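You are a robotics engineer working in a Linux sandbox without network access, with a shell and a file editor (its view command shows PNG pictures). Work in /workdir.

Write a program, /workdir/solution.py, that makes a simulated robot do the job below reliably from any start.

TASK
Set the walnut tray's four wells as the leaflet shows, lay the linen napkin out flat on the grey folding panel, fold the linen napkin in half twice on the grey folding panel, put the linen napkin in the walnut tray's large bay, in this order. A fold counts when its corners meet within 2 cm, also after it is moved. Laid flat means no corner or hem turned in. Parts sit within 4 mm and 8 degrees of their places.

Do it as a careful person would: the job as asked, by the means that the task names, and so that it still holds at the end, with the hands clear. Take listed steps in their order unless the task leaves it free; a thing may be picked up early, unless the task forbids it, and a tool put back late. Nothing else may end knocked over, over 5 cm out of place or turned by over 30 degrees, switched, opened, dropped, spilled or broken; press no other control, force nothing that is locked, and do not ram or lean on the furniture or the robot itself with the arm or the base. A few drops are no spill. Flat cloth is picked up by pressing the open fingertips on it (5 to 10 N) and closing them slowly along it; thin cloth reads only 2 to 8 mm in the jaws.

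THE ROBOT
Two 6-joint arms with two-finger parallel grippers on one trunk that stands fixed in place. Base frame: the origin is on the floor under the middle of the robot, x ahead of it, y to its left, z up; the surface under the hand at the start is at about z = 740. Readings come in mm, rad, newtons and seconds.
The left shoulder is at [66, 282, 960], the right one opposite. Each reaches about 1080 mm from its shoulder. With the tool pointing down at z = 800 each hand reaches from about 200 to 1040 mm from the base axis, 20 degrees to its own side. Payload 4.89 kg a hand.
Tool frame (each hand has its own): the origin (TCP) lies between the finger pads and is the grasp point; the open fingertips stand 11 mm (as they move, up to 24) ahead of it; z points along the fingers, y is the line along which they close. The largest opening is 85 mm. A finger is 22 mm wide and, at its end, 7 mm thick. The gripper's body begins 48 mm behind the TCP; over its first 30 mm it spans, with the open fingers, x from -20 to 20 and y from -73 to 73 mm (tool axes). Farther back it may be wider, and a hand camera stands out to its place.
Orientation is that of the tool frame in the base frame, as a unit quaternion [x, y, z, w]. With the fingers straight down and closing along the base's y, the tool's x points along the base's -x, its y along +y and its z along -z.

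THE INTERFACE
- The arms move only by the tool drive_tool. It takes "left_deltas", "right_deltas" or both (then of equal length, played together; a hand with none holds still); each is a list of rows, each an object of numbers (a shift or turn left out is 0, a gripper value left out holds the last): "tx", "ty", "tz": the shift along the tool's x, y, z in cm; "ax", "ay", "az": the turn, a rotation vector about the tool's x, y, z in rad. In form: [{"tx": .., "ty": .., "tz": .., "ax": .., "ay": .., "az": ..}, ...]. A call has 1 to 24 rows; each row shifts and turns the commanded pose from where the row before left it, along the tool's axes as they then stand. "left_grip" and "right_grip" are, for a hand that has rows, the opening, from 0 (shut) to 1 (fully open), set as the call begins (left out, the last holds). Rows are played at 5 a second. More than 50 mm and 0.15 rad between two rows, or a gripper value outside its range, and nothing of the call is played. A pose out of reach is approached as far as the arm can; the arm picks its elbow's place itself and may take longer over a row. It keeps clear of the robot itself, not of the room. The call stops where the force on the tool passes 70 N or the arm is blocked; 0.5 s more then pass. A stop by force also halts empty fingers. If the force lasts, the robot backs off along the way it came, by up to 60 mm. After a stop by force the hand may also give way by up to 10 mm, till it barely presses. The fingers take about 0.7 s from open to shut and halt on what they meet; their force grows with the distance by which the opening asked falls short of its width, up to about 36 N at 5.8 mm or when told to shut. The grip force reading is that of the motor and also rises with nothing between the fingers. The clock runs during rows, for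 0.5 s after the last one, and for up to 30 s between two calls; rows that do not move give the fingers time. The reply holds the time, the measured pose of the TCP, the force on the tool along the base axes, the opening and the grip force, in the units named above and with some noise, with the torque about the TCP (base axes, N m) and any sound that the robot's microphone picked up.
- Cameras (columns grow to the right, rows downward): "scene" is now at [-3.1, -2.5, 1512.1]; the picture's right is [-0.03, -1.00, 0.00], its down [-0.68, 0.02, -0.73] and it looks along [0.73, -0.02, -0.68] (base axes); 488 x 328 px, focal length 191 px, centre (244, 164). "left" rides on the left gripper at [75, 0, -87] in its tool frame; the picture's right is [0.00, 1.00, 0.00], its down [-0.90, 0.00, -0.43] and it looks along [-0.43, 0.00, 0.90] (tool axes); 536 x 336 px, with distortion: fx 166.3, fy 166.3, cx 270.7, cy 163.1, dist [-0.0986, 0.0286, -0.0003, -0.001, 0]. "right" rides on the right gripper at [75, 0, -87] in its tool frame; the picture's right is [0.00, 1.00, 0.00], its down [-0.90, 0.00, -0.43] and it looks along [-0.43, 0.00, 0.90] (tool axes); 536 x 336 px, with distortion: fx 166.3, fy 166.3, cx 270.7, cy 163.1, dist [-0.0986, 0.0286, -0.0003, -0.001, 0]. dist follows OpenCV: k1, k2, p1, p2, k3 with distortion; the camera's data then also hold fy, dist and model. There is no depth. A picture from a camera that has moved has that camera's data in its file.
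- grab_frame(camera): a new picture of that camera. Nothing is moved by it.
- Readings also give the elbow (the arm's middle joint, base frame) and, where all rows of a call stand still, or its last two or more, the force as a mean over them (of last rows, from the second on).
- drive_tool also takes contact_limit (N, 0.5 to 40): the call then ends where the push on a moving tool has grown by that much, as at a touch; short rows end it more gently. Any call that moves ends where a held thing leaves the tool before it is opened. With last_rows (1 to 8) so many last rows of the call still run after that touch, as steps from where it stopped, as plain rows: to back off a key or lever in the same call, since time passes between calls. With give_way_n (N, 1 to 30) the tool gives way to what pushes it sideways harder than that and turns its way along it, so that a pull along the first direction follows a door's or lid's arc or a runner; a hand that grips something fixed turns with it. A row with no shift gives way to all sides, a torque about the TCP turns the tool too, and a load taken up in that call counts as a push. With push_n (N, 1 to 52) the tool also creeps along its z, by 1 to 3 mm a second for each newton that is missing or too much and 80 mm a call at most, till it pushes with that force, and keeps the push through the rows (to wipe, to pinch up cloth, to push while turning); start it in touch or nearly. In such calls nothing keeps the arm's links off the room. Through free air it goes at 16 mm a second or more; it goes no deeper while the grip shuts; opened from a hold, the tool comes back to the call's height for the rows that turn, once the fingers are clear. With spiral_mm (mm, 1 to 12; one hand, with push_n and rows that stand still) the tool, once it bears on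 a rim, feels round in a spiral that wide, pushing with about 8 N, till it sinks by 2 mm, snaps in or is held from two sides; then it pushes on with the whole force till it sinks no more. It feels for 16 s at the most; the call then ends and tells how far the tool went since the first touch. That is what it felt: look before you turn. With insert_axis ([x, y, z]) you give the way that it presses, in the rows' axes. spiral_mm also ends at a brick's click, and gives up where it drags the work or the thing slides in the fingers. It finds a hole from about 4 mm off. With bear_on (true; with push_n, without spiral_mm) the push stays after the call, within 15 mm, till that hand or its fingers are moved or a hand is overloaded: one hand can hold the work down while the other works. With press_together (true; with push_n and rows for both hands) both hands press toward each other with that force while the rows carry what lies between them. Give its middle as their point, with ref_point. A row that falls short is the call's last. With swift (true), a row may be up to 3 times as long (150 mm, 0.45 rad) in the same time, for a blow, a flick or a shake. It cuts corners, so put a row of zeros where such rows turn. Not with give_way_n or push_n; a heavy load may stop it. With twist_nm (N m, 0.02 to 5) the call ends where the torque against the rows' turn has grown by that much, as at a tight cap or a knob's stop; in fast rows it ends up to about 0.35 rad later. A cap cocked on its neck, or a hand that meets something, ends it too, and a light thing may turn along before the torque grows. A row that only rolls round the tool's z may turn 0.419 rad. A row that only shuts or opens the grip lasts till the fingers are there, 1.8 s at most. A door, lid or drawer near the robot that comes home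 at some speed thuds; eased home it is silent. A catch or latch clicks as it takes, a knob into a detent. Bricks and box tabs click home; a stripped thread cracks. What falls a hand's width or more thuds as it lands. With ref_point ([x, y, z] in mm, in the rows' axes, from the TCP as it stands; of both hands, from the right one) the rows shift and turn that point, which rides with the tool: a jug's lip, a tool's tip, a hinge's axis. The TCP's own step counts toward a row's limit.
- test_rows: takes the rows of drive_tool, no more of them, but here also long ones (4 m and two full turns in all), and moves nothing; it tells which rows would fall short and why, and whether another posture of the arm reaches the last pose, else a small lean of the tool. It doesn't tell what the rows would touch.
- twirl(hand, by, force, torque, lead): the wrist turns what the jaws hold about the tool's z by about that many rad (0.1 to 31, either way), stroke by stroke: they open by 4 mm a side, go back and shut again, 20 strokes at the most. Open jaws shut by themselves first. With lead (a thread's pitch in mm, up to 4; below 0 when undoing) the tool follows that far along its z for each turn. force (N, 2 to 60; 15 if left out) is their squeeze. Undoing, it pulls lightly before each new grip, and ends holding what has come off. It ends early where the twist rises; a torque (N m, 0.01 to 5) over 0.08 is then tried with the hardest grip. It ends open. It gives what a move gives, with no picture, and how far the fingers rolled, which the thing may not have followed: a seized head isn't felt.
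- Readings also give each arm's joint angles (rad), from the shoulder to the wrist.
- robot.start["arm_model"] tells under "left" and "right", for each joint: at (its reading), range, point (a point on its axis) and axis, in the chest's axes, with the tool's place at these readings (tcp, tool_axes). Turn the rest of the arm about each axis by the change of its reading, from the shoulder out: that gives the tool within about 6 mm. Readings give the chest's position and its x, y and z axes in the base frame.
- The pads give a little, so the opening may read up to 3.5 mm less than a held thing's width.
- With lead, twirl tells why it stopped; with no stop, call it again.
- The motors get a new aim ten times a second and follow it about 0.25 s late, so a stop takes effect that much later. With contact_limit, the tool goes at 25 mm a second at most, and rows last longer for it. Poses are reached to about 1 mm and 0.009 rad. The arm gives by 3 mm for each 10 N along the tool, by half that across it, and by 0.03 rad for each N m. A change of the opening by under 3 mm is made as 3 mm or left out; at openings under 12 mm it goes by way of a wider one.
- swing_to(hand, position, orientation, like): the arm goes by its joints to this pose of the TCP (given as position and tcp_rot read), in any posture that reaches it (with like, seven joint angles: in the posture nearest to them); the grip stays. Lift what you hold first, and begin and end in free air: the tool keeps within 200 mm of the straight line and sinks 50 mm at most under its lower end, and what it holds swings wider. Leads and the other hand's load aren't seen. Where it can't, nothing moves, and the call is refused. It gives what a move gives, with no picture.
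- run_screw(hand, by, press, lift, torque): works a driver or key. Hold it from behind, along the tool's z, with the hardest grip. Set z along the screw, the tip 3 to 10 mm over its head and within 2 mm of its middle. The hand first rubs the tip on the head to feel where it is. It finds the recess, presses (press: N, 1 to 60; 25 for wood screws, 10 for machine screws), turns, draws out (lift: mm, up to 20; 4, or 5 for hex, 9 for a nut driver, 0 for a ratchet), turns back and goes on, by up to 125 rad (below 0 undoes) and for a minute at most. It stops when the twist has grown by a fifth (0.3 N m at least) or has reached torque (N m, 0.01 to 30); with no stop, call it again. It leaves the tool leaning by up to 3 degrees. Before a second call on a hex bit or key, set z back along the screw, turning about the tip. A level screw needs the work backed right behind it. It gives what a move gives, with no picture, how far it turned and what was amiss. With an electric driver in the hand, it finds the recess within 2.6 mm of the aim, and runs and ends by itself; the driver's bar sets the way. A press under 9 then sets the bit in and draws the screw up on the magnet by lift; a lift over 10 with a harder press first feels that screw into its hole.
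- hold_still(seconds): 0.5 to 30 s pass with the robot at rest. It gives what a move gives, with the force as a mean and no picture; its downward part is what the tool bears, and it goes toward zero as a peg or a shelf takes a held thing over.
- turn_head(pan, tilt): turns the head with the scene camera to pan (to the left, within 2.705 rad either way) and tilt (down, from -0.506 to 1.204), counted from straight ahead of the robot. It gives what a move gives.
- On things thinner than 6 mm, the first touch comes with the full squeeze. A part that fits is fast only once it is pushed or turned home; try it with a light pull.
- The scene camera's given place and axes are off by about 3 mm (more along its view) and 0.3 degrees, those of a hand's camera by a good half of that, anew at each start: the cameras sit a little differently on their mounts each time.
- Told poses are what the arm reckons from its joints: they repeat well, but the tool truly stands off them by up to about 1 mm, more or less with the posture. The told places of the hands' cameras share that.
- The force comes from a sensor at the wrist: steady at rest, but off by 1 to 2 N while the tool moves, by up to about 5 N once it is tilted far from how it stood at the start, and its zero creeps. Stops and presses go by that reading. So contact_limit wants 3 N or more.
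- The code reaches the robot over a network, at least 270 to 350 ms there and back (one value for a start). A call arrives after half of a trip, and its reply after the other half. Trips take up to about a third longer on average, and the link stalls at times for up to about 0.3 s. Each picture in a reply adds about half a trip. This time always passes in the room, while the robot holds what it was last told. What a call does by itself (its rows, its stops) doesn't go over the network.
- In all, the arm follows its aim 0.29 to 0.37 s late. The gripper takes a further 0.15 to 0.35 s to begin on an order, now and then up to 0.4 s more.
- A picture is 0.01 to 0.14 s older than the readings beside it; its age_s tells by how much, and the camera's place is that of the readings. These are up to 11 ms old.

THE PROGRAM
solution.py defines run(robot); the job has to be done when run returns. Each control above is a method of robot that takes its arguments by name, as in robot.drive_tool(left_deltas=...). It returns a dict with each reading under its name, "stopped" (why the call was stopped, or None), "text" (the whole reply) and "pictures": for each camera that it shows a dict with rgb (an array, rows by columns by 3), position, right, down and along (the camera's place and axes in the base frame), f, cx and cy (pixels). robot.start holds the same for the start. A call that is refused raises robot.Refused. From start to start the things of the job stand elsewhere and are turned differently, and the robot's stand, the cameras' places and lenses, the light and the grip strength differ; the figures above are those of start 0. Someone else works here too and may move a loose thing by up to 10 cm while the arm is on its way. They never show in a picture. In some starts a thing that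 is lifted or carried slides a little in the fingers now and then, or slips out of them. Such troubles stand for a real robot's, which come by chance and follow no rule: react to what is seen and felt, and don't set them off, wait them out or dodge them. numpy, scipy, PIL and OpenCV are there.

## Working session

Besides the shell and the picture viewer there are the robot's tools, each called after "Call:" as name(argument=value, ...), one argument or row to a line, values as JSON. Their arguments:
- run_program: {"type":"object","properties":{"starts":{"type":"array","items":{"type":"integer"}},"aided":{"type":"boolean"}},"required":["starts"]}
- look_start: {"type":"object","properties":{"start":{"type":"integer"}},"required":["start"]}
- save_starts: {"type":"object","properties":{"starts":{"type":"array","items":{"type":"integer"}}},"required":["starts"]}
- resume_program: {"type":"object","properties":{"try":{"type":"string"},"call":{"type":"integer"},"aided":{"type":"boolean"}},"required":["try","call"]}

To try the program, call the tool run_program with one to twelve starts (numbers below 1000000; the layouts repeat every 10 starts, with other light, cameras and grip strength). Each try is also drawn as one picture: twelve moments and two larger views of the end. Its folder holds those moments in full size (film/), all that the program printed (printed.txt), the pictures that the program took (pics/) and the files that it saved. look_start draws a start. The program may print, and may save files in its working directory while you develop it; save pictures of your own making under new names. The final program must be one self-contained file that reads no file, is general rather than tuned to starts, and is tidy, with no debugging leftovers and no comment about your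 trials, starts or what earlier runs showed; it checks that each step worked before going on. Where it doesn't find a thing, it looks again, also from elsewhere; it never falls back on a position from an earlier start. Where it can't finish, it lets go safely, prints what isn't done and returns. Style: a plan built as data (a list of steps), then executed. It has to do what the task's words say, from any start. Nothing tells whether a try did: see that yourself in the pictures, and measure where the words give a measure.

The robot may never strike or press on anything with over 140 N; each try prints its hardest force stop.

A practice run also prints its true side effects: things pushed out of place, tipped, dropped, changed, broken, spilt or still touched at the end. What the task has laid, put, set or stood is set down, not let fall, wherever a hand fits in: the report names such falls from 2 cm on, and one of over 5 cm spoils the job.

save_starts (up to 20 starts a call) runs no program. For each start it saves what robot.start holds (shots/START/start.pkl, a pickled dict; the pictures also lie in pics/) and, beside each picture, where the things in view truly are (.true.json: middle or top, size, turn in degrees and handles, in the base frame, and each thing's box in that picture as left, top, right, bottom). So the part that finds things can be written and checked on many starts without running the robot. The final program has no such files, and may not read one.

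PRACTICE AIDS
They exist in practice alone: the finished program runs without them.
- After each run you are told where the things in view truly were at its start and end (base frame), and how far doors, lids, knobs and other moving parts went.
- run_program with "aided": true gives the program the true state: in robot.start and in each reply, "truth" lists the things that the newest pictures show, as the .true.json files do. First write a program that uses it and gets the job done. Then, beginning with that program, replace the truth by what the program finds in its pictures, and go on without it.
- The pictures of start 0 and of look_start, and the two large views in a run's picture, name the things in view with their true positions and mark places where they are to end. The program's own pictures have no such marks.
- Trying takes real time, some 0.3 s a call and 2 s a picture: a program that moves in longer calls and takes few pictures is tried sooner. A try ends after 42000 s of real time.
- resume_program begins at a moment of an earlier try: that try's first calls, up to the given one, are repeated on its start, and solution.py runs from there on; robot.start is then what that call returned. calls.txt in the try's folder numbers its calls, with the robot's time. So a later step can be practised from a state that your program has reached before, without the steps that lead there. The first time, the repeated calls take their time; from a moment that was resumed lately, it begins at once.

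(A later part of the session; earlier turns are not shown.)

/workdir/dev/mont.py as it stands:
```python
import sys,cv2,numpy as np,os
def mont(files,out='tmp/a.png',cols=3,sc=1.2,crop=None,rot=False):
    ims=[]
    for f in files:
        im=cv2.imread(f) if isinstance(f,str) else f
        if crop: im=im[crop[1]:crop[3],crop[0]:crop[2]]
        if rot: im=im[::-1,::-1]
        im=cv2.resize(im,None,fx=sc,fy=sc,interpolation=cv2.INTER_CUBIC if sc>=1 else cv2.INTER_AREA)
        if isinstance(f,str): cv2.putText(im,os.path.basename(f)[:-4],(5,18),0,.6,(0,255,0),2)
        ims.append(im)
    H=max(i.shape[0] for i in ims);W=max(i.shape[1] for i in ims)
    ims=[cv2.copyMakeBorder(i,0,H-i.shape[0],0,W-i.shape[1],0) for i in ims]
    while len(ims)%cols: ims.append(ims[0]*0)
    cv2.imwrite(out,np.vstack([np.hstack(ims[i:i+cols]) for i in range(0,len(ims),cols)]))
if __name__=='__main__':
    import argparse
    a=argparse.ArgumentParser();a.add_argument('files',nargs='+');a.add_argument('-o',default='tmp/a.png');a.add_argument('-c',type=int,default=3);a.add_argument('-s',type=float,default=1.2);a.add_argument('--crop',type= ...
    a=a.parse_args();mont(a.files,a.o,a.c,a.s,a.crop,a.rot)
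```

Call:
run_program(
  starts=[300,304,310,314,320,324,330,334,340,344,350,354],
  aided=true,
)

```text
start 300: the program ran to its end; ended at 251 s after 133 calls; force stops 0; side effects: none; picture: runs/029_start300/film.png
truly, at the start (base frame, mm): walnut tray middle [814.0, -429.0, 748.0], turned 92.0 degrees; espresso tumbler middle [742.0, 311.0, 773.0], turned -92.0 degrees; mousse glass middle [641.0, 291.0, 771.0], turned -137.0 degrees; fluted cake middle [738.0, 148.0, 765.0], turned -48.0 degrees; pistachio macaron middle [805.0, 165.0, 756.0], turned -179.0 degrees; raspberry macaron middle [764.0, 431.0, 751.0], turned -95.0 degrees; linen napkin middle [1008.0, 349.0, 749.0], its own corners [[986.0, 214.0, 741.0], [872.0, 244.0, 742.0], [1000.0, 499.0, 777.0], [1082.0, 463.0, 741.0]], 45% lying open; grey folding panel top [830.0, -100.0, 740.0], turned 0.0 degrees; walnut tray's large bay top [776.0, -431.0, 747.0], turned 92.0 degrees; slate platter middle [730.0, 215.0, 742.0], turned -90.0 degrees
truly, at the end (base frame, mm): walnut tray middle [814.0, -429.0, 748.0], turned 92.0 degrees; espresso tumbler middle [742.0, 311.0, 773.0], turned -92.0 degrees; mousse glass middle [641.0, 291.0, 771.0], turned -137.0 degrees; fluted cake middle [738.0, 148.0, 765.0], turned -48.0 degrees; pistachio macaron middle [805.0, 165.0, 756.0], turned -179.0 degrees; raspberry macaron middle [764.0, 431.0, 751.0], turned -95.0 degrees; linen napkin middle [812.0, -388.0, 757.0], its own corners [[713.0, -371.0, 748.0], [774.0, -317.0, 748.0], [868.0, -268.0, 761.0], [877.0, -286.0, 753.0]], 27% lying open; grey folding panel top [830.0, -100.0, 740.0], turned 0.0 degrees; walnut tray's large bay top [776.0, -431.0, 747.0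], turned 92.0 degrees; slate platter middle [730.0, 215.0, 742.0], turned -90.0 degrees; leaflet middle [1143.0, -233.0, 873.0], turned -97.0 degrees

start 304: the program ran to its end; ended at 247 s after 133 calls; force stops 0; side effects: none; picture: runs/029_start304/film.png
truly, at the start (base frame, mm): walnut tray middle [831.0, -428.0, 748.0], turned 103.0 degrees; espresso tumbler middle [789.0, 310.0, 773.0], turned 23.0 degrees; mousse glass middle [645.0, 137.0, 771.0], turned 39.0 degrees; fluted cake middle [797.0, 220.0, 765.0], turned 148.0 degrees; pistachio macaron middle [643.0, 223.0, 756.0], turned 111.0 degrees; raspberry macaron middle [724.0, 409.0, 751.0], turned 125.0 degrees; linen napkin middle [983.0, 324.0, 749.0], its own corners [[999.0, 182.0, 741.0], [868.0, 201.0, 742.0], [905.0, 474.0, 741.0], [1053.0, 450.0, 741.0]], 48% lying open; grey folding panel top [830.0, -100.0, 740.0], turned 0.0 degrees; walnut tray's large bay top [794.0, -437.0, 747.0], turned 103.0 degrees; slate platter middle [716.0, 220.0, 742.0], turned -95.0 degrees
truly, at the end (base frame, mm): walnut tray middle [831.0, -414.0, 748.0], turned 102.0 degrees; espresso tumbler middle [789.0, 310.0, 773.0], turned 23.0 degrees; mousse glass middle [645.0, 137.0, 771.0], turned 39.0 degrees; fluted cake middle [797.0, 220.0, 765.0], turned 148.0 degrees; pistachio macaron middle [643.0, 223.0, 756.0], turned 111.0 degrees; raspberry macaron middle [724.0, 409.0, 751.0], turned 125.0 degrees; linen napkin middle [808.0, -350.0, 756.0], its own corners [[678.0, -353.0, 748.0], [750.0, -313.0, 771.0], [811.0, -230.0, 753.0], [838.0, -231.0, 741.0]], 30% lying open; grey folding panel top [830.0, -100.0, 740.0], turned 0.0 degrees; walnut tray's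 large bay top [794.0, -422.0, 747.0], turned 102.0 degrees; slate platter middle [716.0, 220.0, 742.0], turned -95.0 degrees; leaflet middle [1145.0, -243.0, 873.0], turned -85.0 degrees

start 310: the program ran to its end; ended at 280 s after 151 calls; force stops 0; side effects: none; picture: runs/029_start310/film.png
truly, at the start (base frame, mm): walnut tray middle [814.0, -429.0, 748.0], turned 92.0 degrees; espresso tumbler middle [742.0, 311.0, 773.0], turned -92.0 degrees; mousse glass middle [641.0, 291.0, 771.0], turned -137.0 degrees; fluted cake middle [738.0, 148.0, 765.0], turned -48.0 degrees; pistachio macaron middle [805.0, 165.0, 756.0], turned -179.0 degrees; raspberry macaron middle [764.0, 431.0, 751.0], turned -95.0 degrees; linen napkin middle [1008.0, 349.0, 749.0], its own corners [[986.0, 214.0, 741.0], [872.0, 244.0, 742.0], [1000.0, 499.0, 777.0], [1082.0, 463.0, 741.0]], 45% lying open; grey folding panel top [830.0, -100.0, 740.0], turned 0.0 degrees; walnut tray's large bay top [776.0, -431.0, 747.0], turned 92.0 degrees; slate platter middle [730.0, 215.0, 742.0], turned -90.0 degrees
truly, at the end (base frame, mm): walnut tray middle [814.0, -429.0, 748.0], turned 92.0 degrees; espresso tumbler middle [742.0, 311.0, 773.0], turned -92.0 degrees; mousse glass middle [641.0, 291.0, 771.0], turned -137.0 degrees; fluted cake middle [738.0, 148.0, 765.0], turned -48.0 degrees; pistachio macaron middle [805.0, 165.0, 756.0], turned -179.0 degrees; raspberry macaron middle [764.0, 431.0, 751.0], turned -95.0 degrees; linen napkin middle [780.0, -455.0, 755.0], its own corners [[706.0, -400.0, 748.0], [714.0, -386.0, 754.0], [717.0, -377.0, 761.0], [722.0, -370.0, 748.0]], 23% lying open; grey folding panel top [830.0, -100.0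, 740.0], turned 0.0 degrees; walnut tray's large bay top [776.0, -431.0, 747.0], turned 92.0 degrees; slate platter middle [730.0, 215.0, 742.0], turned -90.0 degrees; leaflet middle [1143.0, -233.0, 873.0], turned -97.0 degrees

start 314: the program ran to its end; ended at 145 s after 67 calls; force stops 0; side effects: linen napkin is still touched; picture: runs/029_start314/film.png
truly, at the start (base frame, mm): walnut tray middle [831.0, -428.0, 748.0], turned 103.0 degrees; espresso tumbler middle [789.0, 310.0, 773.0], turned 23.0 degrees; mousse glass middle [645.0, 137.0, 771.0], turned 39.0 degrees; fluted cake middle [797.0, 220.0, 765.0], turned 148.0 degrees; pistachio macaron middle [643.0, 223.0, 756.0], turned 111.0 degrees; raspberry macaron middle [724.0, 409.0, 751.0], turned 125.0 degrees; linen napkin middle [983.0, 324.0, 749.0], its own corners [[999.0, 182.0, 741.0], [868.0, 201.0, 742.0], [905.0, 474.0, 741.0], [1053.0, 450.0, 741.0]], 48% lying open; grey folding panel top [830.0, -100.0, 740.0], turned 0.0 degrees; walnut tray's large bay top [794.0, -437.0, 747.0], turned 103.0 degrees; slate platter middle [716.0, 220.0, 742.0], turned -95.0 degrees
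truly, at the end (base frame, mm): walnut tray middle [831.0, -428.0, 748.0], turned 103.0 degrees; mousse glass middle [645.0, 137.0, 771.0], turned 39.0 degrees; fluted cake middle [797.0, 220.0, 765.0], turned 148.0 degrees; pistachio macaron middle [643.0, 223.0, 756.0], turned 111.0 degrees; linen napkin middle [790.0, -59.0, 743.0], its own corners [[919.0, -139.0, 749.0], [675.0, -136.0, 746.0], [662.0, -134.0, 751.0], [910.0, -134.0, 741.0]], 41% lying open; grey folding panel top [830.0, -100.0, 740.0], turned 0.0 degrees; slate platter middle [716.0, 220.0, 742.0], turned -95.0 degrees; leaflet middle [1145.0, -243.0, 873.0], turned -85.0 degrees
le "solution.py", line 1333, in run
    fold2m(rig,Q,[50,60,70][V%3],[16,21][L],4,30); Q=topview(rig,'c4',(720,yk-75),130,1000); rel(rig,'FOLD'); rig.rest(LEFT)
    ~~~~~~^^^^^^^^^^^^^^^^^^^^^^^^^^^^^^^^^^^^^^^
  File "solution.py", line 1301, in fold2m
    if not pinch(rig,{LEFT:tp(L0-20*u,0,t-90,s),RIGHT:tp(R0+20*u,0,t+90,s)},op,F,0,1): raise Trouble('pinch')
                                                                                       ^^^^^^^^^^^^^^^^^^^^^^
<run_path>.Trouble: pinch

start 320: the program ran to its end; ended at 244 s after 133 calls; force stops 0; side effects: none; picture: runs/029_start320/film.png
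truly, at the start (base frame, mm): walnut tray middle [814.0, -429.0, 748.0], turned 92.0 degrees; espresso tumbler middle [742.0, 311.0, 773.0], turned -92.0 degrees; mousse glass middle [641.0, 291.0, 771.0], turned -137.0 degrees; fluted cake middle [738.0, 148.0, 765.0], turned -48.0 degrees; pistachio macaron middle [805.0, 165.0, 756.0], turned -179.0 degrees; raspberry macaron middle [764.0, 431.0, 751.0], turned -95.0 degrees; linen napkin middle [1008.0, 349.0, 749.0], its own corners [[986.0, 214.0, 741.0], [872.0, 244.0, 742.0], [1000.0, 499.0, 777.0], [1082.0, 463.0, 741.0]], 45% lying open; grey folding panel top [830.0, -100.0, 740.0], turned 0.0 degrees; walnut tray's large bay top [776.0, -431.0, 747.0], turned 92.0 degrees; slate platter middle [730.0, 215.0, 742.0], turned -90.0 degrees
truly, at the end (base frame, mm): walnut tray middle [814.0, -429.0, 748.0], turned 92.0 degrees; espresso tumbler middle [742.0, 311.0, 773.0], turned -92.0 degrees; mousse glass middle [641.0, 291.0, 771.0], turned -137.0 degrees; fluted cake middle [738.0, 148.0, 765.0], turned -48.0 degrees; pistachio macaron middle [805.0, 165.0, 756.0], turned -179.0 degrees; raspberry macaron middle [764.0, 431.0, 751.0], turned -95.0 degrees; linen napkin middle [789.0, -433.0, 753.0], its own corners [[701.0, -360.0, 748.0], [732.0, -353.0, 750.0], [741.0, -344.0, 760.0], [755.0, -343.0, 748.0]], 27% lying open; grey folding panel top [830.0, -100.0, 740.0], turned 0.0 degrees; walnut tray's large bay top [776.0, -431.0, 747.0], turned 92.0 degrees; slate platter middle [730.0, 215.0, 742.0], turned -90.0 degrees; leaflet middle [1143.0, -233.0, 873.0], turned -97.0 degrees

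start 324: the program ran to its end; ended at 143 s after 67 calls; force stops 0; side effects: linen napkin is still touched; picture: runs/029_start324/film.png
truly, at the start (base frame, mm): walnut tray middle [831.0, -428.0, 748.0], turned 103.0 degrees; espresso tumbler middle [789.0, 310.0, 773.0], turned 23.0 degrees; mousse glass middle [645.0, 137.0, 771.0], turned 39.0 degrees; fluted cake middle [797.0, 220.0, 765.0], turned 148.0 degrees; pistachio macaron middle [643.0, 223.0, 756.0], turned 111.0 degrees; raspberry macaron middle [724.0, 409.0, 751.0], turned 125.0 degrees; linen napkin middle [983.0, 324.0, 749.0], its own corners [[999.0, 182.0, 741.0], [868.0, 201.0, 742.0], [905.0, 474.0, 741.0], [1053.0, 450.0, 741.0]], 48% lying open; grey folding panel top [830.0, -100.0, 740.0], turned 0.0 degrees; walnut tray's large bay top [794.0, -437.0, 747.0], turned 103.0 degrees
truly, at the end (base frame, mm): walnut tray middle [831.0, -428.0, 748.0], turned 103.0 degrees; mousse glass middle [645.0, 137.0, 771.0], turned 39.0 degrees; pistachio macaron middle [643.0, 223.0, 756.0], turned 111.0 degrees; linen napkin middle [793.0, -56.0, 744.0], its own corners [[921.0, -133.0, 748.0], [675.0, -132.0, 743.0], [665.0, -128.0, 751.0], [913.0, -124.0, 741.0]], 41% lying open; grey folding panel top [830.0, -100.0, 740.0], turned 0.0 degrees; slate platter middle [716.0, 220.0, 742.0], turned -95.0 degrees; leaflet middle [1145.0, -243.0, 873.0], turned -85.0 degrees
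le "solution.py", line 1333, in run
    fold2m(rig,Q,[50,60,70][V%3],[16,21][L],4,30); Q=topview(rig,'c4',(720,yk-75),130,1000); rel(rig,'FOLD'); rig.rest(LEFT)
    ~~~~~~^^^^^^^^^^^^^^^^^^^^^^^^^^^^^^^^^^^^^^^
  File "solution.py", line 1301, in fold2m
    if not pinch(rig,{LEFT:tp(L0-20*u,0,t-90,s),RIGHT:tp(R0+20*u,0,t+90,s)},op,F,0,1): raise Trouble('pinch')
                                                                                       ^^^^^^^^^^^^^^^^^^^^^^
<run_path>.Trouble: pinch

start 330: the program ran to its end; ended at 276 s after 151 calls; force stops 0; side effects: none; picture: runs/029_start330/film.png
truly, at the start (base frame, mm): walnut tray middle [814.0, -429.0, 748.0], turned 92.0 degrees; espresso tumbler middle [742.0, 311.0, 773.0], turned -92.0 degrees; mousse glass middle [641.0, 291.0, 771.0], turned -137.0 degrees; fluted cake middle [738.0, 148.0, 765.0], turned -48.0 degrees; pistachio macaron middle [805.0, 165.0, 756.0], turned -179.0 degrees; raspberry macaron middle [764.0, 431.0, 751.0], turned -95.0 degrees; linen napkin middle [1008.0, 349.0, 749.0], its own corners [[986.0, 214.0, 741.0], [872.0, 244.0, 742.0], [1000.0, 499.0, 777.0], [1082.0, 463.0, 741.0]], 45% lying open; grey folding panel top [830.0, -100.0, 740.0], turned 0.0 degrees; walnut tray's large bay top [776.0, -431.0, 747.0], turned 92.0 degrees; slate platter middle [730.0, 215.0, 742.0], turned -90.0 degrees
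truly, at the end (base frame, mm): walnut tray middle [814.0, -429.0, 748.0], turned 92.0 degrees; espresso tumbler middle [742.0, 311.0, 773.0], turned -92.0 degrees; mousse glass middle [641.0, 291.0, 771.0], turned -137.0 degrees; fluted cake middle [738.0, 148.0, 765.0], turned -48.0 degrees; pistachio macaron middle [805.0, 165.0, 756.0], turned -179.0 degrees; raspberry macaron middle [764.0, 431.0, 751.0], turned -95.0 degrees; linen napkin middle [792.0, -427.0, 757.0], its own corners [[720.0, -367.0, 748.0], [751.0, -351.0, 748.0], [821.0, -317.0, 756.0], [803.0, -326.0, 748.0]], 24% lying open; grey folding panel top [830.0, -100.0, 740.0], turned 0.0 degrees; walnut tray's large bay top [776.0, -431.0, 747.0], turned 92.0 degrees; slate platter middle [730.0, 215.0, 742.0], turned -90.0 degrees; leaflet middle [1143.0, -233.0, 873.0], turned -97.0 degrees

start 334: the program ran to its end; ended at 270 s after 150 calls; force stops 0; side effects: none; picture: runs/029_start334/film.png
truly, at the start (base frame, mm): walnut tray middle [831.0, -428.0, 748.0], turned 103.0 degrees; espresso tumbler middle [789.0, 310.0, 773.0], turned 23.0 degrees; mousse glass middle [645.0, 137.0, 771.0], turned 39.0 degrees; fluted cake middle [797.0, 220.0, 765.0], turned 148.0 degrees; pistachio macaron middle [643.0, 223.0, 756.0], turned 111.0 degrees; raspberry macaron middle [724.0, 409.0, 751.0], turned 125.0 degrees; linen napkin middle [983.0, 324.0, 749.0], its own corners [[999.0, 182.0, 741.0], [868.0, 201.0, 742.0], [905.0, 474.0, 741.0], [1053.0, 450.0, 741.0]], 48% lying open; grey folding panel top [830.0, -100.0, 740.0], turned 0.0 degrees; walnut tray's large bay top [794.0, -437.0, 747.0], turned 103.0 degrees; slate platter middle [716.0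, 220.0, 742.0], turned -95.0 degrees
truly, at the end (base frame, mm): walnut tray middle [831.0, -428.0, 748.0], turned 103.0 degrees; espresso tumbler middle [789.0, 310.0, 773.0], turned 23.0 degrees; mousse glass middle [645.0, 137.0, 771.0], turned 39.0 degrees; fluted cake middle [797.0, 220.0, 765.0], turned 148.0 degrees; pistachio macaron middle [643.0, 223.0, 756.0], turned 111.0 degrees; raspberry macaron middle [724.0, 409.0, 751.0], turned 125.0 degrees; linen napkin middle [799.0, -424.0, 752.0], its own corners [[716.0, -346.0, 748.0], [722.0, -369.0, 757.0], [726.0, -364.0, 758.0], [716.0, -364.0, 749.0]], 25% lying open; grey folding panel top [830.0, -100.0, 740.0], turned 0.0 degrees; walnut tray's large bay top [794.0, -437.0, 747.0], turned 103.0 degrees; slate platter middle [716.0, 220.0, 742.0], turned -95.0 degrees; leaflet middle [1145.0, -243.0, 873.0], turned -85.0 degrees

start 340: the program ran to its end; ended at 243 s after 133 calls; force stops 0; side effects: none; picture: runs/029_start340/film.png
truly, at the start (base frame, mm): walnut tray middle [814.0, -429.0, 748.0], turned 92.0 degrees; espresso tumbler middle [742.0, 311.0, 773.0], turned -92.0 degrees; mousse glass middle [641.0, 291.0, 771.0], turned -137.0 degrees; fluted cake middle [738.0, 148.0, 765.0], turned -48.0 degrees; pistachio macaron middle [805.0, 165.0, 756.0], turned -179.0 degrees; raspberry macaron middle [764.0, 431.0, 751.0], turned -95.0 degrees; linen napkin middle [1008.0, 349.0, 749.0], its own corners [[986.0, 214.0, 741.0], [872.0, 244.0, 742.0], [1000.0, 499.0, 777.0], [1082.0, 463.0, 741.0]], 45% lying open; grey folding panel top [830.0, -100.0, 740.0], turned 0.0 degrees; walnut tray's large bay top [776.0, -431.0, 747.0], turned 92.0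 degrees; slate platter middle [730.0, 215.0, 742.0], turned -90.0 degrees
truly, at the end (base frame, mm): walnut tray middle [814.0, -429.0, 748.0], turned 92.0 degrees; espresso tumbler middle [742.0, 311.0, 773.0], turned -92.0 degrees; mousse glass middle [641.0, 291.0, 771.0], turned -137.0 degrees; fluted cake middle [738.0, 148.0, 765.0], turned -48.0 degrees; pistachio macaron middle [805.0, 165.0, 756.0], turned -179.0 degrees; raspberry macaron middle [764.0, 431.0, 751.0], turned -95.0 degrees; linen napkin middle [781.0, -450.0, 753.0], its own corners [[702.0, -389.0, 748.0], [708.0, -386.0, 753.0], [706.0, -373.0, 760.0], [713.0, -382.0, 748.0]], 24% lying open; grey folding panel top [830.0, -100.0, 740.0], turned 0.0 degrees; walnut tray's large bay top [776.0, -431.0, 747.0], turned 92.0 degrees; slate platter middle [730.0, 215.0, 742.0], turned -90.0 degrees; leaflet middle [1143.0, -233.0, 873.0], turned -97.0 degrees

start 344: the program ran to its end; ended at 235 s after 132 calls; force stops 0; side effects: none; picture: runs/029_start344/film.png
truly, at the start (base frame, mm): walnut tray middle [831.0, -428.0, 748.0], turned 103.0 degrees; espresso tumbler middle [789.0, 310.0, 773.0], turned 23.0 degrees; mousse glass middle [645.0, 137.0, 771.0], turned 39.0 degrees; fluted cake middle [797.0, 220.0, 765.0], turned 148.0 degrees; pistachio macaron middle [643.0, 223.0, 756.0], turned 111.0 degrees; raspberry macaron middle [724.0, 409.0, 751.0], turned 125.0 degrees; linen napkin middle [983.0, 324.0, 749.0], its own corners [[999.0, 182.0, 741.0], [868.0, 201.0, 742.0], [905.0, 474.0, 741.0], [1053.0, 450.0, 741.0]], 48% lying open; grey folding panel top [830.0, -100.0, 740.0], turned 0.0 degrees; walnut tray's large bay top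 [794.0, -437.0, 747.0], turned 103.0 degrees; slate platter middle [716.0, 220.0, 742.0], turned -95.0 degrees
truly, at the end (base frame, mm): walnut tray middle [831.0, -428.0, 748.0], turned 103.0 degrees; espresso tumbler middle [789.0, 310.0, 773.0], turned 23.0 degrees; mousse glass middle [645.0, 137.0, 771.0], turned 39.0 degrees; fluted cake middle [797.0, 220.0, 765.0], turned 148.0 degrees; pistachio macaron middle [643.0, 223.0, 756.0], turned 111.0 degrees; raspberry macaron middle [724.0, 409.0, 751.0], turned 125.0 degrees; linen napkin middle [802.0, -459.0, 756.0], its own corners [[732.0, -449.0, 748.0], [717.0, -413.0, 753.0], [718.0, -393.0, 761.0], [720.0, -428.0, 748.0]], 24% lying open; grey folding panel top [830.0, -100.0, 740.0], turned 0.0 degrees; walnut tray's large bay top [794.0, -437.0, 747.0], turned 103.0 degrees; slate platter middle [716.0, 220.0, 742.0], turned -95.0 degrees; leaflet middle [1145.0, -243.0, 873.0], turned -85.0 degrees

start 350: the program ran to its end; ended at 287 s after 152 calls; force stops 0; side effects: none; picture: runs/029_start350/film.png
truly, at the start (base frame, mm): walnut tray middle [814.0, -429.0, 748.0], turned 92.0 degrees; espresso tumbler middle [742.0, 311.0, 773.0], turned -92.0 degrees; mousse glass middle [641.0, 291.0, 771.0], turned -137.0 degrees; fluted cake middle [738.0, 148.0, 765.0], turned -48.0 degrees; pistachio macaron middle [805.0, 165.0, 756.0], turned -179.0 degrees; raspberry macaron middle [764.0, 431.0, 751.0], turned -95.0 degrees; linen napkin middle [1008.0, 349.0, 749.0], its own corners [[986.0, 214.0, 741.0], [872.0, 244.0, 742.0], [1000.0, 499.0, 777.0], [1082.0, 463.0, 741.0]], 45% lying open; grey folding panel top [830.0, -100.0, 740.0], turned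 0.0 degrees; walnut tray's large bay top [776.0, -431.0, 747.0], turned 92.0 degrees; slate platter middle [730.0, 215.0, 742.0], turned -90.0 degrees
truly, at the end (base frame, mm): walnut tray middle [814.0, -429.0, 748.0], turned 92.0 degrees; espresso tumbler middle [742.0, 311.0, 773.0], turned -92.0 degrees; mousse glass middle [641.0, 291.0, 771.0], turned -137.0 degrees; fluted cake middle [738.0, 148.0, 765.0], turned -48.0 degrees; pistachio macaron middle [805.0, 165.0, 756.0], turned -179.0 degrees; raspberry macaron middle [764.0, 431.0, 751.0], turned -95.0 degrees; linen napkin middle [782.0, -440.0, 753.0], its own corners [[713.0, -368.0, 748.0], [706.0, -378.0, 751.0], [706.0, -370.0, 761.0], [711.0, -366.0, 749.0]], 23% lying open; grey folding panel top [830.0, -100.0, 740.0], turned 0.0 degrees; walnut tray's large bay top [776.0, -431.0, 747.0], turned 92.0 degrees; slate platter middle [730.0, 215.0, 742.0], turned -90.0 degrees; leaflet middle [1143.0, -233.0, 873.0], turned -97.0 degrees

start 354: the program ran to its end; ended at 146 s after 67 calls; force stops 0; side effects: linen napkin is still touched; picture: runs/029_start354/film.png
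truly, at the start (base frame, mm): walnut tray middle [831.0, -428.0, 748.0], turned 103.0 degrees; espresso tumbler middle [789.0, 310.0, 773.0], turned 23.0 degrees; mousse glass middle [645.0, 137.0, 771.0], turned 39.0 degrees; fluted cake middle [797.0, 220.0, 765.0], turned 148.0 degrees; pistachio macaron middle [643.0, 223.0, 756.0], turned 111.0 degrees; raspberry macaron middle [724.0, 409.0, 751.0], turned 125.0 degrees; linen napkin middle [983.0, 324.0, 749.0], its own corners [[999.0, 182.0, 741.0], [868.0, 201.0, 742.0], [905.0, 474.0, 741.0], [1053.0, 450.0, 741.0]], 48% lying open; grey folding panel top [830.0, -100.0, 740.0], turned 0.0 degrees; walnut tray's large bay top [794.0, -437.0, 747.0], turned 103.0 degrees; slate platter middle [716.0, 220.0, 742.0], turned -95.0 degrees
truly, at the end (base frame, mm): walnut tray middle [831.0, -428.0, 748.0], turned 103.0 degrees; mousse glass middle [645.0, 137.0, 771.0], turned 39.0 degrees; linen napkin middle [787.0, -60.0, 744.0], its own corners [[907.0, -146.0, 747.0], [671.0, -128.0, 744.0], [665.0, -125.0, 753.0], [901.0, -130.0, 741.0]], 38% lying open; grey folding panel top [830.0, -100.0, 740.0], turned 0.0 degrees; slate platter middle [716.0, 220.0, 742.0], turned -95.0 degrees; leaflet middle [1145.0, -243.0, 873.0], turned -85.0 degrees
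le "solution.py", line 1333, in run
    fold2m(rig,Q,[50,60,70][V%3],[16,21][L],4,30); Q=topview(rig,'c4',(720,yk-75),130,1000); rel(rig,'FOLD'); rig.rest(LEFT)
    ~~~~~~^^^^^^^^^^^^^^^^^^^^^^^^^^^^^^^^^^^^^^^
  File "solution.py", line 1301, in fold2m
    if not pinch(rig,{LEFT:tp(L0-20*u,0,t-90,s),RIGHT:tp(R0+20*u,0,t+90,s)},op,F,0,1): raise Trouble('pinch')
                                                                                       ^^^^^^^^^^^^^^^^^^^^^^
<run_path>.Trouble: pinch
```

```bash
cd /workdir; for s in 300 304 310 314 320 324 330 334 340 344 350 354; do echo == $s; grep -v 'pic#\|pinch ->\|quad' runs/029_start$s/log.txt | sed -n '/ b4 /,$p' | grep -v ' c4 \| c5 \| d4 \| d5 \| pinched ' | sed 's/DABC out.side.z //; s/ drawn.*//; s/^[0-9]* //; s/b4 .* d /b4 /' | cut -c1-110; done
```

```text
== 300
b4 [309, 13, 308, 12, 319, 298]
pinch 50 16 (9.7 10.1) dz (-2.3 -1.7) (1.6 1.6)
hang [[-6,115,16],[0,117,40],[15,-60,-42],[-8,-55,-41]] top 179.0 max 196 2d 178
down [[-37,122,1],[-55,128,3],[23,-53,15],[13,-69,1]] top 28.0 max 208 2d 208
FOLD [[-38,122,1],[-55,128,3],[24,-53,15],[14,-69,1]] top 27.0 max 209 2d 209
want 48.0 -101.5
nudged [[-8,127,1],[-23,135,4],[11,-57,14],[-3,-69,0]] top 30.0 max 205 2d 205
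pinch 44 16 (2.1) dz (-6.7) (-2.3)
hang [[-15,82,30],[2,107,59],[34,-28,11],[-20,-54,6]] top 195.0 max 171 2d 162
down [[-56,92,11],[-66,98,7],[31,-39,30],[25,-53,14]] top 49.0 max 177 2d 176
TRAY [[-56,92,10],[-66,97,7],[31,-39,32],[26,-53,14]] top 49.0 max 176 2d 176
want 53.3 -77.9
nudged [[-59,108,8],[-7,46,8],[39,-50,21],[20,-58,13]] top 48.0 max 187 2d 186
== 304
b4 [306, 16, 303, 17, 318, 291]
pinch 50 21 (9.1 2.7) dz (-2.4 -2.3) (1.5 2.3)
hang [[-8,16,38],[11,-6,44],[15,-10,24],[-7,-6,24]] top 184.0 max 37 2d 35
down [[-17,15,1],[-8,-4,5],[12,-9,14],[6,-7,1]] top 33.0 max 40 2d 38
FOLD [[-17,15,1],[-8,-4,6],[12,-9,14],[6,-7,1]] top 33.0 max 40 2d 38
want 5.5 7.0
nudged [[-18,15,1],[-9,-4,6],[11,-8,14],[6,-7,1]] top 33.0 max 39 2d 37
pinch 44 21 (8.7) dz (-4.7) (-1.5)
hang [[-20,23,10],[-4,9,36],[11,-11,15],[10,-11,1]] top 181.0 max 46 2d 46
down [[-57,100,8],[-79,57,24],[30,-46,12],[27,-54,1]] top 37.0 max 176 2d 176
TRAY [[-57,100,8],[-78,60,23],[30,-46,12],[27,-54,1]] top 35.0 max 176 2d 176
want 63.7 -37.3
nudged [[-58,114,8],[-35,34,31],[32,-44,13],[25,-70,1]] top 42.0 max 201 2d 201
== 310
b4 [307, 12, 305, 14, 317, 295]
pinch 60 16 (3.2 3.6) dz (-5.2 -4.8) (1.1 1.1)
hang [[-6,10,40],[22,8,44],[18,-6,25],[-12,-3,17]] top 179.0 max 45 2d 36
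down [[-20,12,1],[-3,13,7],[12,0,14],[7,-13,1]] top 29.0 max 37 2d 37
FOLD [[-20,12,1],[-3,13,7],[12,1,14],[8,-13,1]] top 43.0 max 38 2d 38
ironed [[-20,13,1],[-4,12,8],[12,1,14],[8,-13,1]] top 24.0 max 38 2d 38
want 0.0 -12.0
nudged [[-20,13,1],[-4,12,8],[12,1,14],[7,-13,1]] top 24.0 max 37 2d 37
pinch 44 16 (6.8) dz (-5.2) (-2.4)
hang [[-13,10,80],[5,4,80],[11,-3,62],[1,-7,54]] top 207.0 max 34 2d 27
down [[-17,9,8],[-12,6,14],[5,-2,21],[12,-8,8]] top 42.0 max 33 2d 33
TRAY [[-17,9,8],[-11,6,14],[5,-1,21],[12,-8,8]] top 35.0 max 34 2d 34
ironed [[-17,10,8],[-11,3,15],[5,-3,21],[12,-8,8]] top 31.0 max 34 2d 34
want 7.9 -1.8
nudged [[-17,10,8],[-4,1,14],[5,-2,21],[12,-7,8]] top 31.0 max 34 2d 34
== 314
b4 [307, 12, 304, 16, 318, 293]
pinch 60 21 (6.9 85.2) dz (-4.6 -4.7) (1.8 -36.8)
== 320
b4 [305, 16, 307, 14, 317, 295]
pinch 70 16 (6.0 8.8) dz (-8.7 -7.8) (-0.2 1.3)
hang [[-4,21,23],[23,27,42],[5,-1,11],[-1,-20,9]] top 184.0 max 62 2d 53
down [[-13,19,1],[-22,22,2],[4,-2,14],[8,-17,1]] top 38.0 max 49 2d 49
FOLD [[-13,19,1],[-23,22,2],[5,-3,14],[8,-17,1]] top 23.0 max 50 2d 50
want 20.5 -21.0
nudged [[-12,20,1],[-22,24,2],[4,-2,14],[7,-17,1]] top 23.0 max 50 2d 50
pinch 44 16 (2.9) dz (-5.9) (-1.9)
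hang [[-11,33,43],[3,18,65],[11,-8,31],[0,-25,29]] top 207.0 max 61 2d 59
down [[-8,31,8],[-31,19,10],[2,-7,22],[6,-24,8]] top 46.0 max 57 2d 57
TRAY [[-8,31,8],[-31,18,10],[2,-8,22],[6,-23,8]] top 41.0 max 55 2d 55
want 29.5 -14.5
nudged [[-10,32,8],[-4,0,10],[5,-9,20],[5,-23,8]] top 38.0 max 57 2d 57
== 324
b4 [308, 12, 306, 16, 316, 298]
pinch 70 21 (88.0 88.0) dz (-8.4 -8.0) (-36.5 -36.7)
== 330
b4 [304, 14, 301, 15, 315, 290]
pinch 50 16 (2.3 9.5) dz (-2.5 -1.2) (1.3 2.8)
hang [[-22,58,20],[2,40,37],[20,-30,-8],[2,-27,-9]] top 179.0 max 101 2d 98
down [[-25,67,1],[-36,48,3],[15,-27,10],[9,-39,1]] top 26.0 max 111 2d 111
FOLD [[-25,66,1],[-36,47,3],[16,-27,10],[10,-39,1]] top 23.0 max 111 2d 111
ironed [[-25,66,1],[-36,47,3],[16,-27,10],[10,-40,1]] top 22.0 max 112 2d 112
want 31.5 -34.0
nudged [[-23,68,1],[-34,49,3],[15,-28,7],[8,-39,-1]] top 22.0 max 111 2d 111
pinch 56 16 (3.4) dz (-7.2) (-0.4)
hang [[-16,51,51],[-4,24,75],[14,-21,35],[2,-31,26]] top 204.0 max 88 2d 84
down [[-10,36,8],[-42,31,9],[6,-12,31],[4,-24,15]] top 49.0 max 72 2d 72
TRAY [[-13,35,8],[-43,36,9],[10,-13,19],[4,-22,8]] top 47.0 max 74 2d 74
ironed [[-16,36,8],[-48,43,9],[14,-13,21],[2,-22,8]] top 42.0 max 84 2d 83
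want 46.3 -36.1
nudged [[-28,62,8],[-13,31,8],[18,-40,16],[10,-22,8]] top 49.0 max 113 2d 113
== 334
b4 [307, 13, 303, 17, 318, 292]
pinch 50 21 (10.0 5.1) dz (-3.0 -2.7) (1.3 1.3)
hang [[-11,2,18],[7,5,41],[15,0,25],[-5,-1,20]] top 180.0 max 29 2d 26
down [[0,3,1],[-22,7,8],[-2,0,16],[3,-3,1]] top 28.0 max 28 2d 27
FOLD [[0,3,1],[-22,8,8],[-2,1,16],[3,-3,1]] top 19.0 max 28 2d 27
ironed [[0,3,1],[-22,8,8],[-2,0,16],[3,-3,1]] top 19.0 max 28 2d 27
want 22.5 -8.0
nudged [[0,3,1],[-21,9,8],[-2,0,16],[3,-3,1]] top 19.0 max 28 2d 27
pinch 56 21 (4.9) dz (-8.9) (-1.6)
hang [[-20,-10,13],[20,15,87],[26,9,66],[-5,0,37]] top 205.0 max 88 2d 50
down [[27,1,8],[-49,8,14],[-26,-6,22],[0,5,9]] top 45.0 max 76 2d 76
TRAY [[24,0,8],[-47,11,14],[-23,-3,22],[-2,3,9]] top 41.0 max 72 2d 72
ironed [[24,-3,8],[-46,14,14],[-21,-2,22],[-3,4,8]] top 32.0 max 72 2d 72
want 47.6 -16.1
nudged [[12,1,8],[-11,0,17],[-7,-5,18],[-5,5,9]] top 38.0 max 25 2d 24
== 340
b4 [305, 12, 302, 13, 314, 293]
pinch 60 16 (4.7 2.8) dz (-5.4 -3.1) (0.4 2.5)
hang [[-7,5,28],[6,2,36],[12,0,21],[-6,-6,27]] top 184.0 max 21 2d 20
down [[-5,3,1],[-6,6,7],[7,5,13],[-1,-8,1]] top 35.0 max 19 2d 15
FOLD [[-6,3,1],[-6,6,7],[7,5,13],[-1,-8,1]] top 17.0 max 19 2d 15
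want 6.5 -7.5
nudged [[-6,4,1],[-5,7,7],[7,5,13],[-1,-8,1]] top 17.0 max 19 2d 16
pinch 56 16 (6.8) dz (-6.6) (1.3)
hang [[-5,2,61],[6,3,77],[12,4,63],[-8,-7,66]] top 202.0 max 23 2d 23
down [[-2,4,8],[-10,1,14],[3,3,23],[-1,-6,9]] top 44.0 max 17 2d 13
TRAY [[-3,3,8],[-10,2,14],[3,3,23],[-1,-7,9]] top 38.0 max 18 2d 13
want 9.9 -3.3
nudged [[-7,5,8],[-5,-1,13],[8,1,20],[-1,-6,8]] top 36.0 max 20 2d 16
== 344
b4 [307, 15, 302, 17, 318, 291]
pinch 60 21 (2.3 2.9) dz (-5.3 -5.1) (1.0 1.4)
hang [[-5,4,30],[13,17,38],[14,9,20],[-10,-13,47]] top 187.0 max 42 2d 38
down [[-33,10,1],[19,18,5],[32,10,15],[0,-19,1]] top 39.0 max 66 2d 65
FOLD [[-33,10,1],[19,18,6],[32,10,15],[0,-19,1]] top 31.0 max 66 2d 65
want -19.5 -22.5
nudged [[-34,10,1],[19,18,5],[33,10,14],[0,-19,1]] top 25.0 max 68 2d 67
pinch 56 21 (9.9) dz (-7.6) (-1.9)
hang [[-16,4,74],[6,4,64],[13,4,49],[3,-7,84]] top 205.0 max 38 2d 29
down [[-28,-2,8],[14,4,14],[34,-1,23],[-6,4,8]] top 44.0 max 64 2d 62
TRAY [[-28,-3,8],[14,5,13],[34,-1,22],[-5,3,8]] top 44.0 max 64 2d 62
want -11.8 -6.5
nudged [[-27,-3,8],[11,4,13],[31,-2,21],[-4,4,8]] top 43.0 max 59 2d 58
== 350
b4 [306, 14, 304, 13, 316, 294]
pinch 70 16 (4.8 6.9) dz (-8.0 -6.3) (0.4 2.8)
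hang [[-10,8,23],[11,3,44],[17,-4,27],[-7,-4,22]] top 183.0 max 30 2d 30
down [[-2,9,1],[-13,3,7],[2,-5,16],[1,-3,1]] top 36.0 max 21 2d 17
FOLD [[-2,8,1],[-14,2,7],[1,-5,16],[1,-4,1]] top 21.0 max 20 2d 17
ironed [[-2,8,1],[-14,2,7],[1,-5,16],[1,-4,1]] top 20.0 max 20 2d 17
want 13.5 -0.5
nudged [[-2,8,1],[-13,2,7],[2,-5,16],[1,-4,1]] top 20.0 max 20 2d 17
pinch 56 16 (4.3) dz (-7.1) (-0.7)
hang [[-9,-1,54],[8,9,89],[14,4,69],[-4,-3,60]] top 203.0 max 40 2d 24
down [[9,-5,8],[-26,7,11],[-8,6,19],[0,-1,9]] top 38.0 max 37 2d 36
TRAY [[8,-5,8],[-25,7,11],[-8,7,19],[0,-2,9]] top 34.0 max 35 2d 35
ironed [[6,-5,8],[-24,8,11],[-6,7,19],[0,-2,8]] top 30.0 max 33 2d 33
want 24.3 -7.4
nudged [[0,-3,8],[-10,4,11],[-2,4,21],[2,-1,9]] top 31.0 max 15 2d 13
== 354
b4 [306, 9, 303, 19, 310, 299]
pinch 70 21 (76.4 82.4) dz (-8.1 -7.6) (-34.0 -36.2)
```

```bash
cd /workdir; python3 dev/mont.py runs/029_start{300,310,320,330,334,340,344,350}/v_{c4,c5,d4}_top.png -c 6 -s 0.65
```

```text
(no output)
```

View /workdir/tmp/a.png

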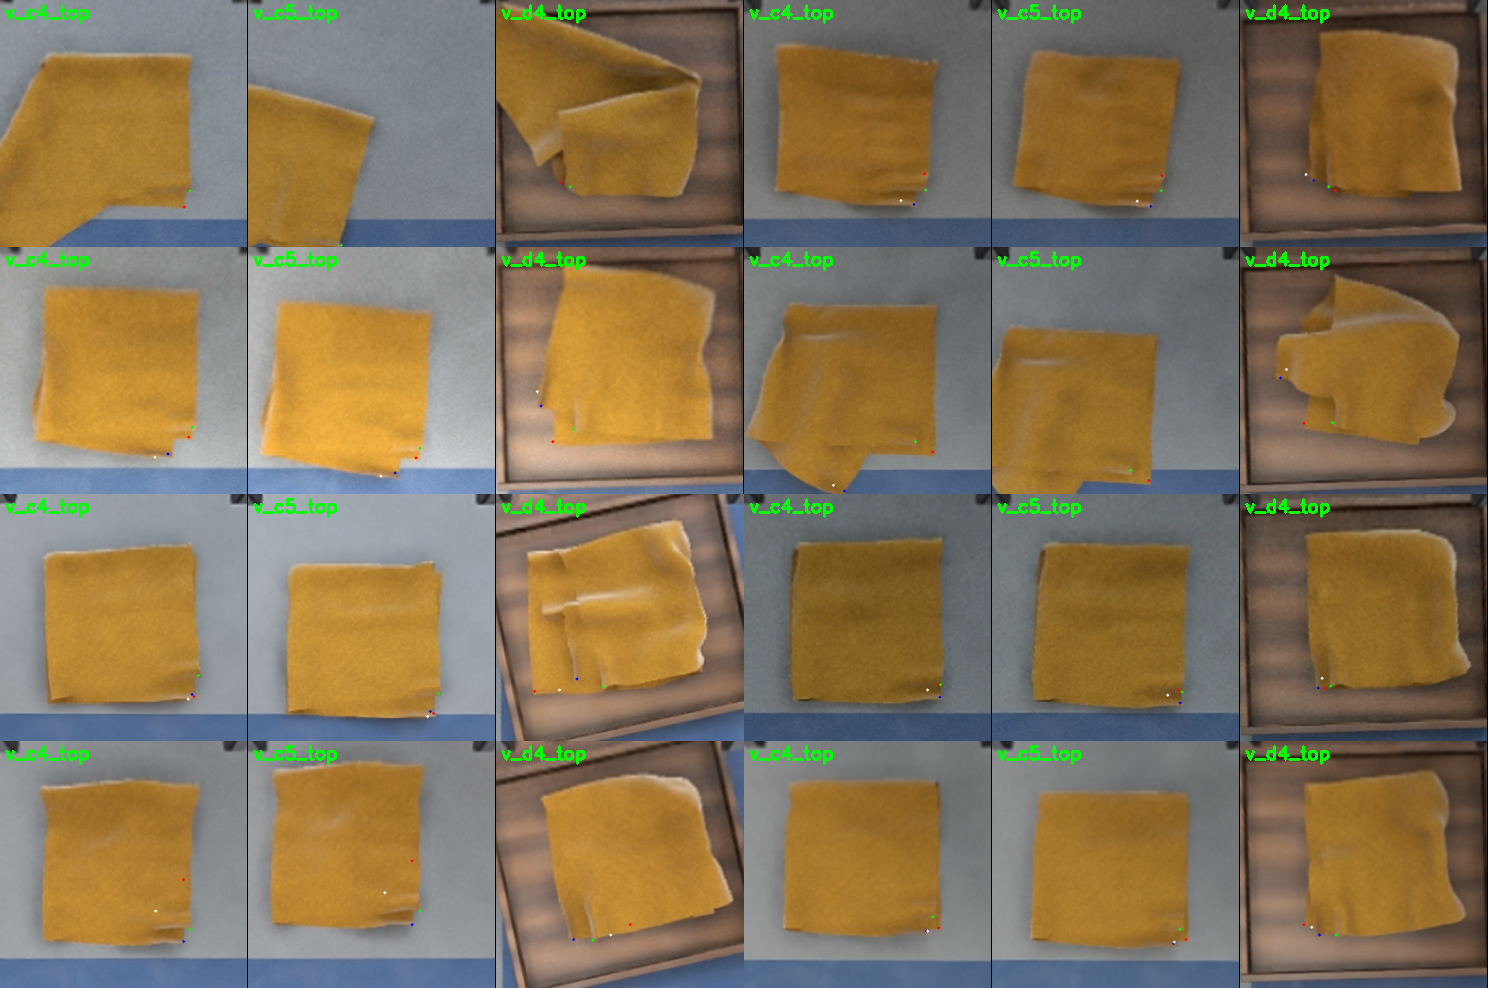

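```bash
cd /workdir
python3 dev/mont.py runs/029_start{300,330,320,310,304,344,334,340,350}/v_c0_right.png -c 3 -s 3.2 --crop 195 60 345 190
```

```text
(no output)
```

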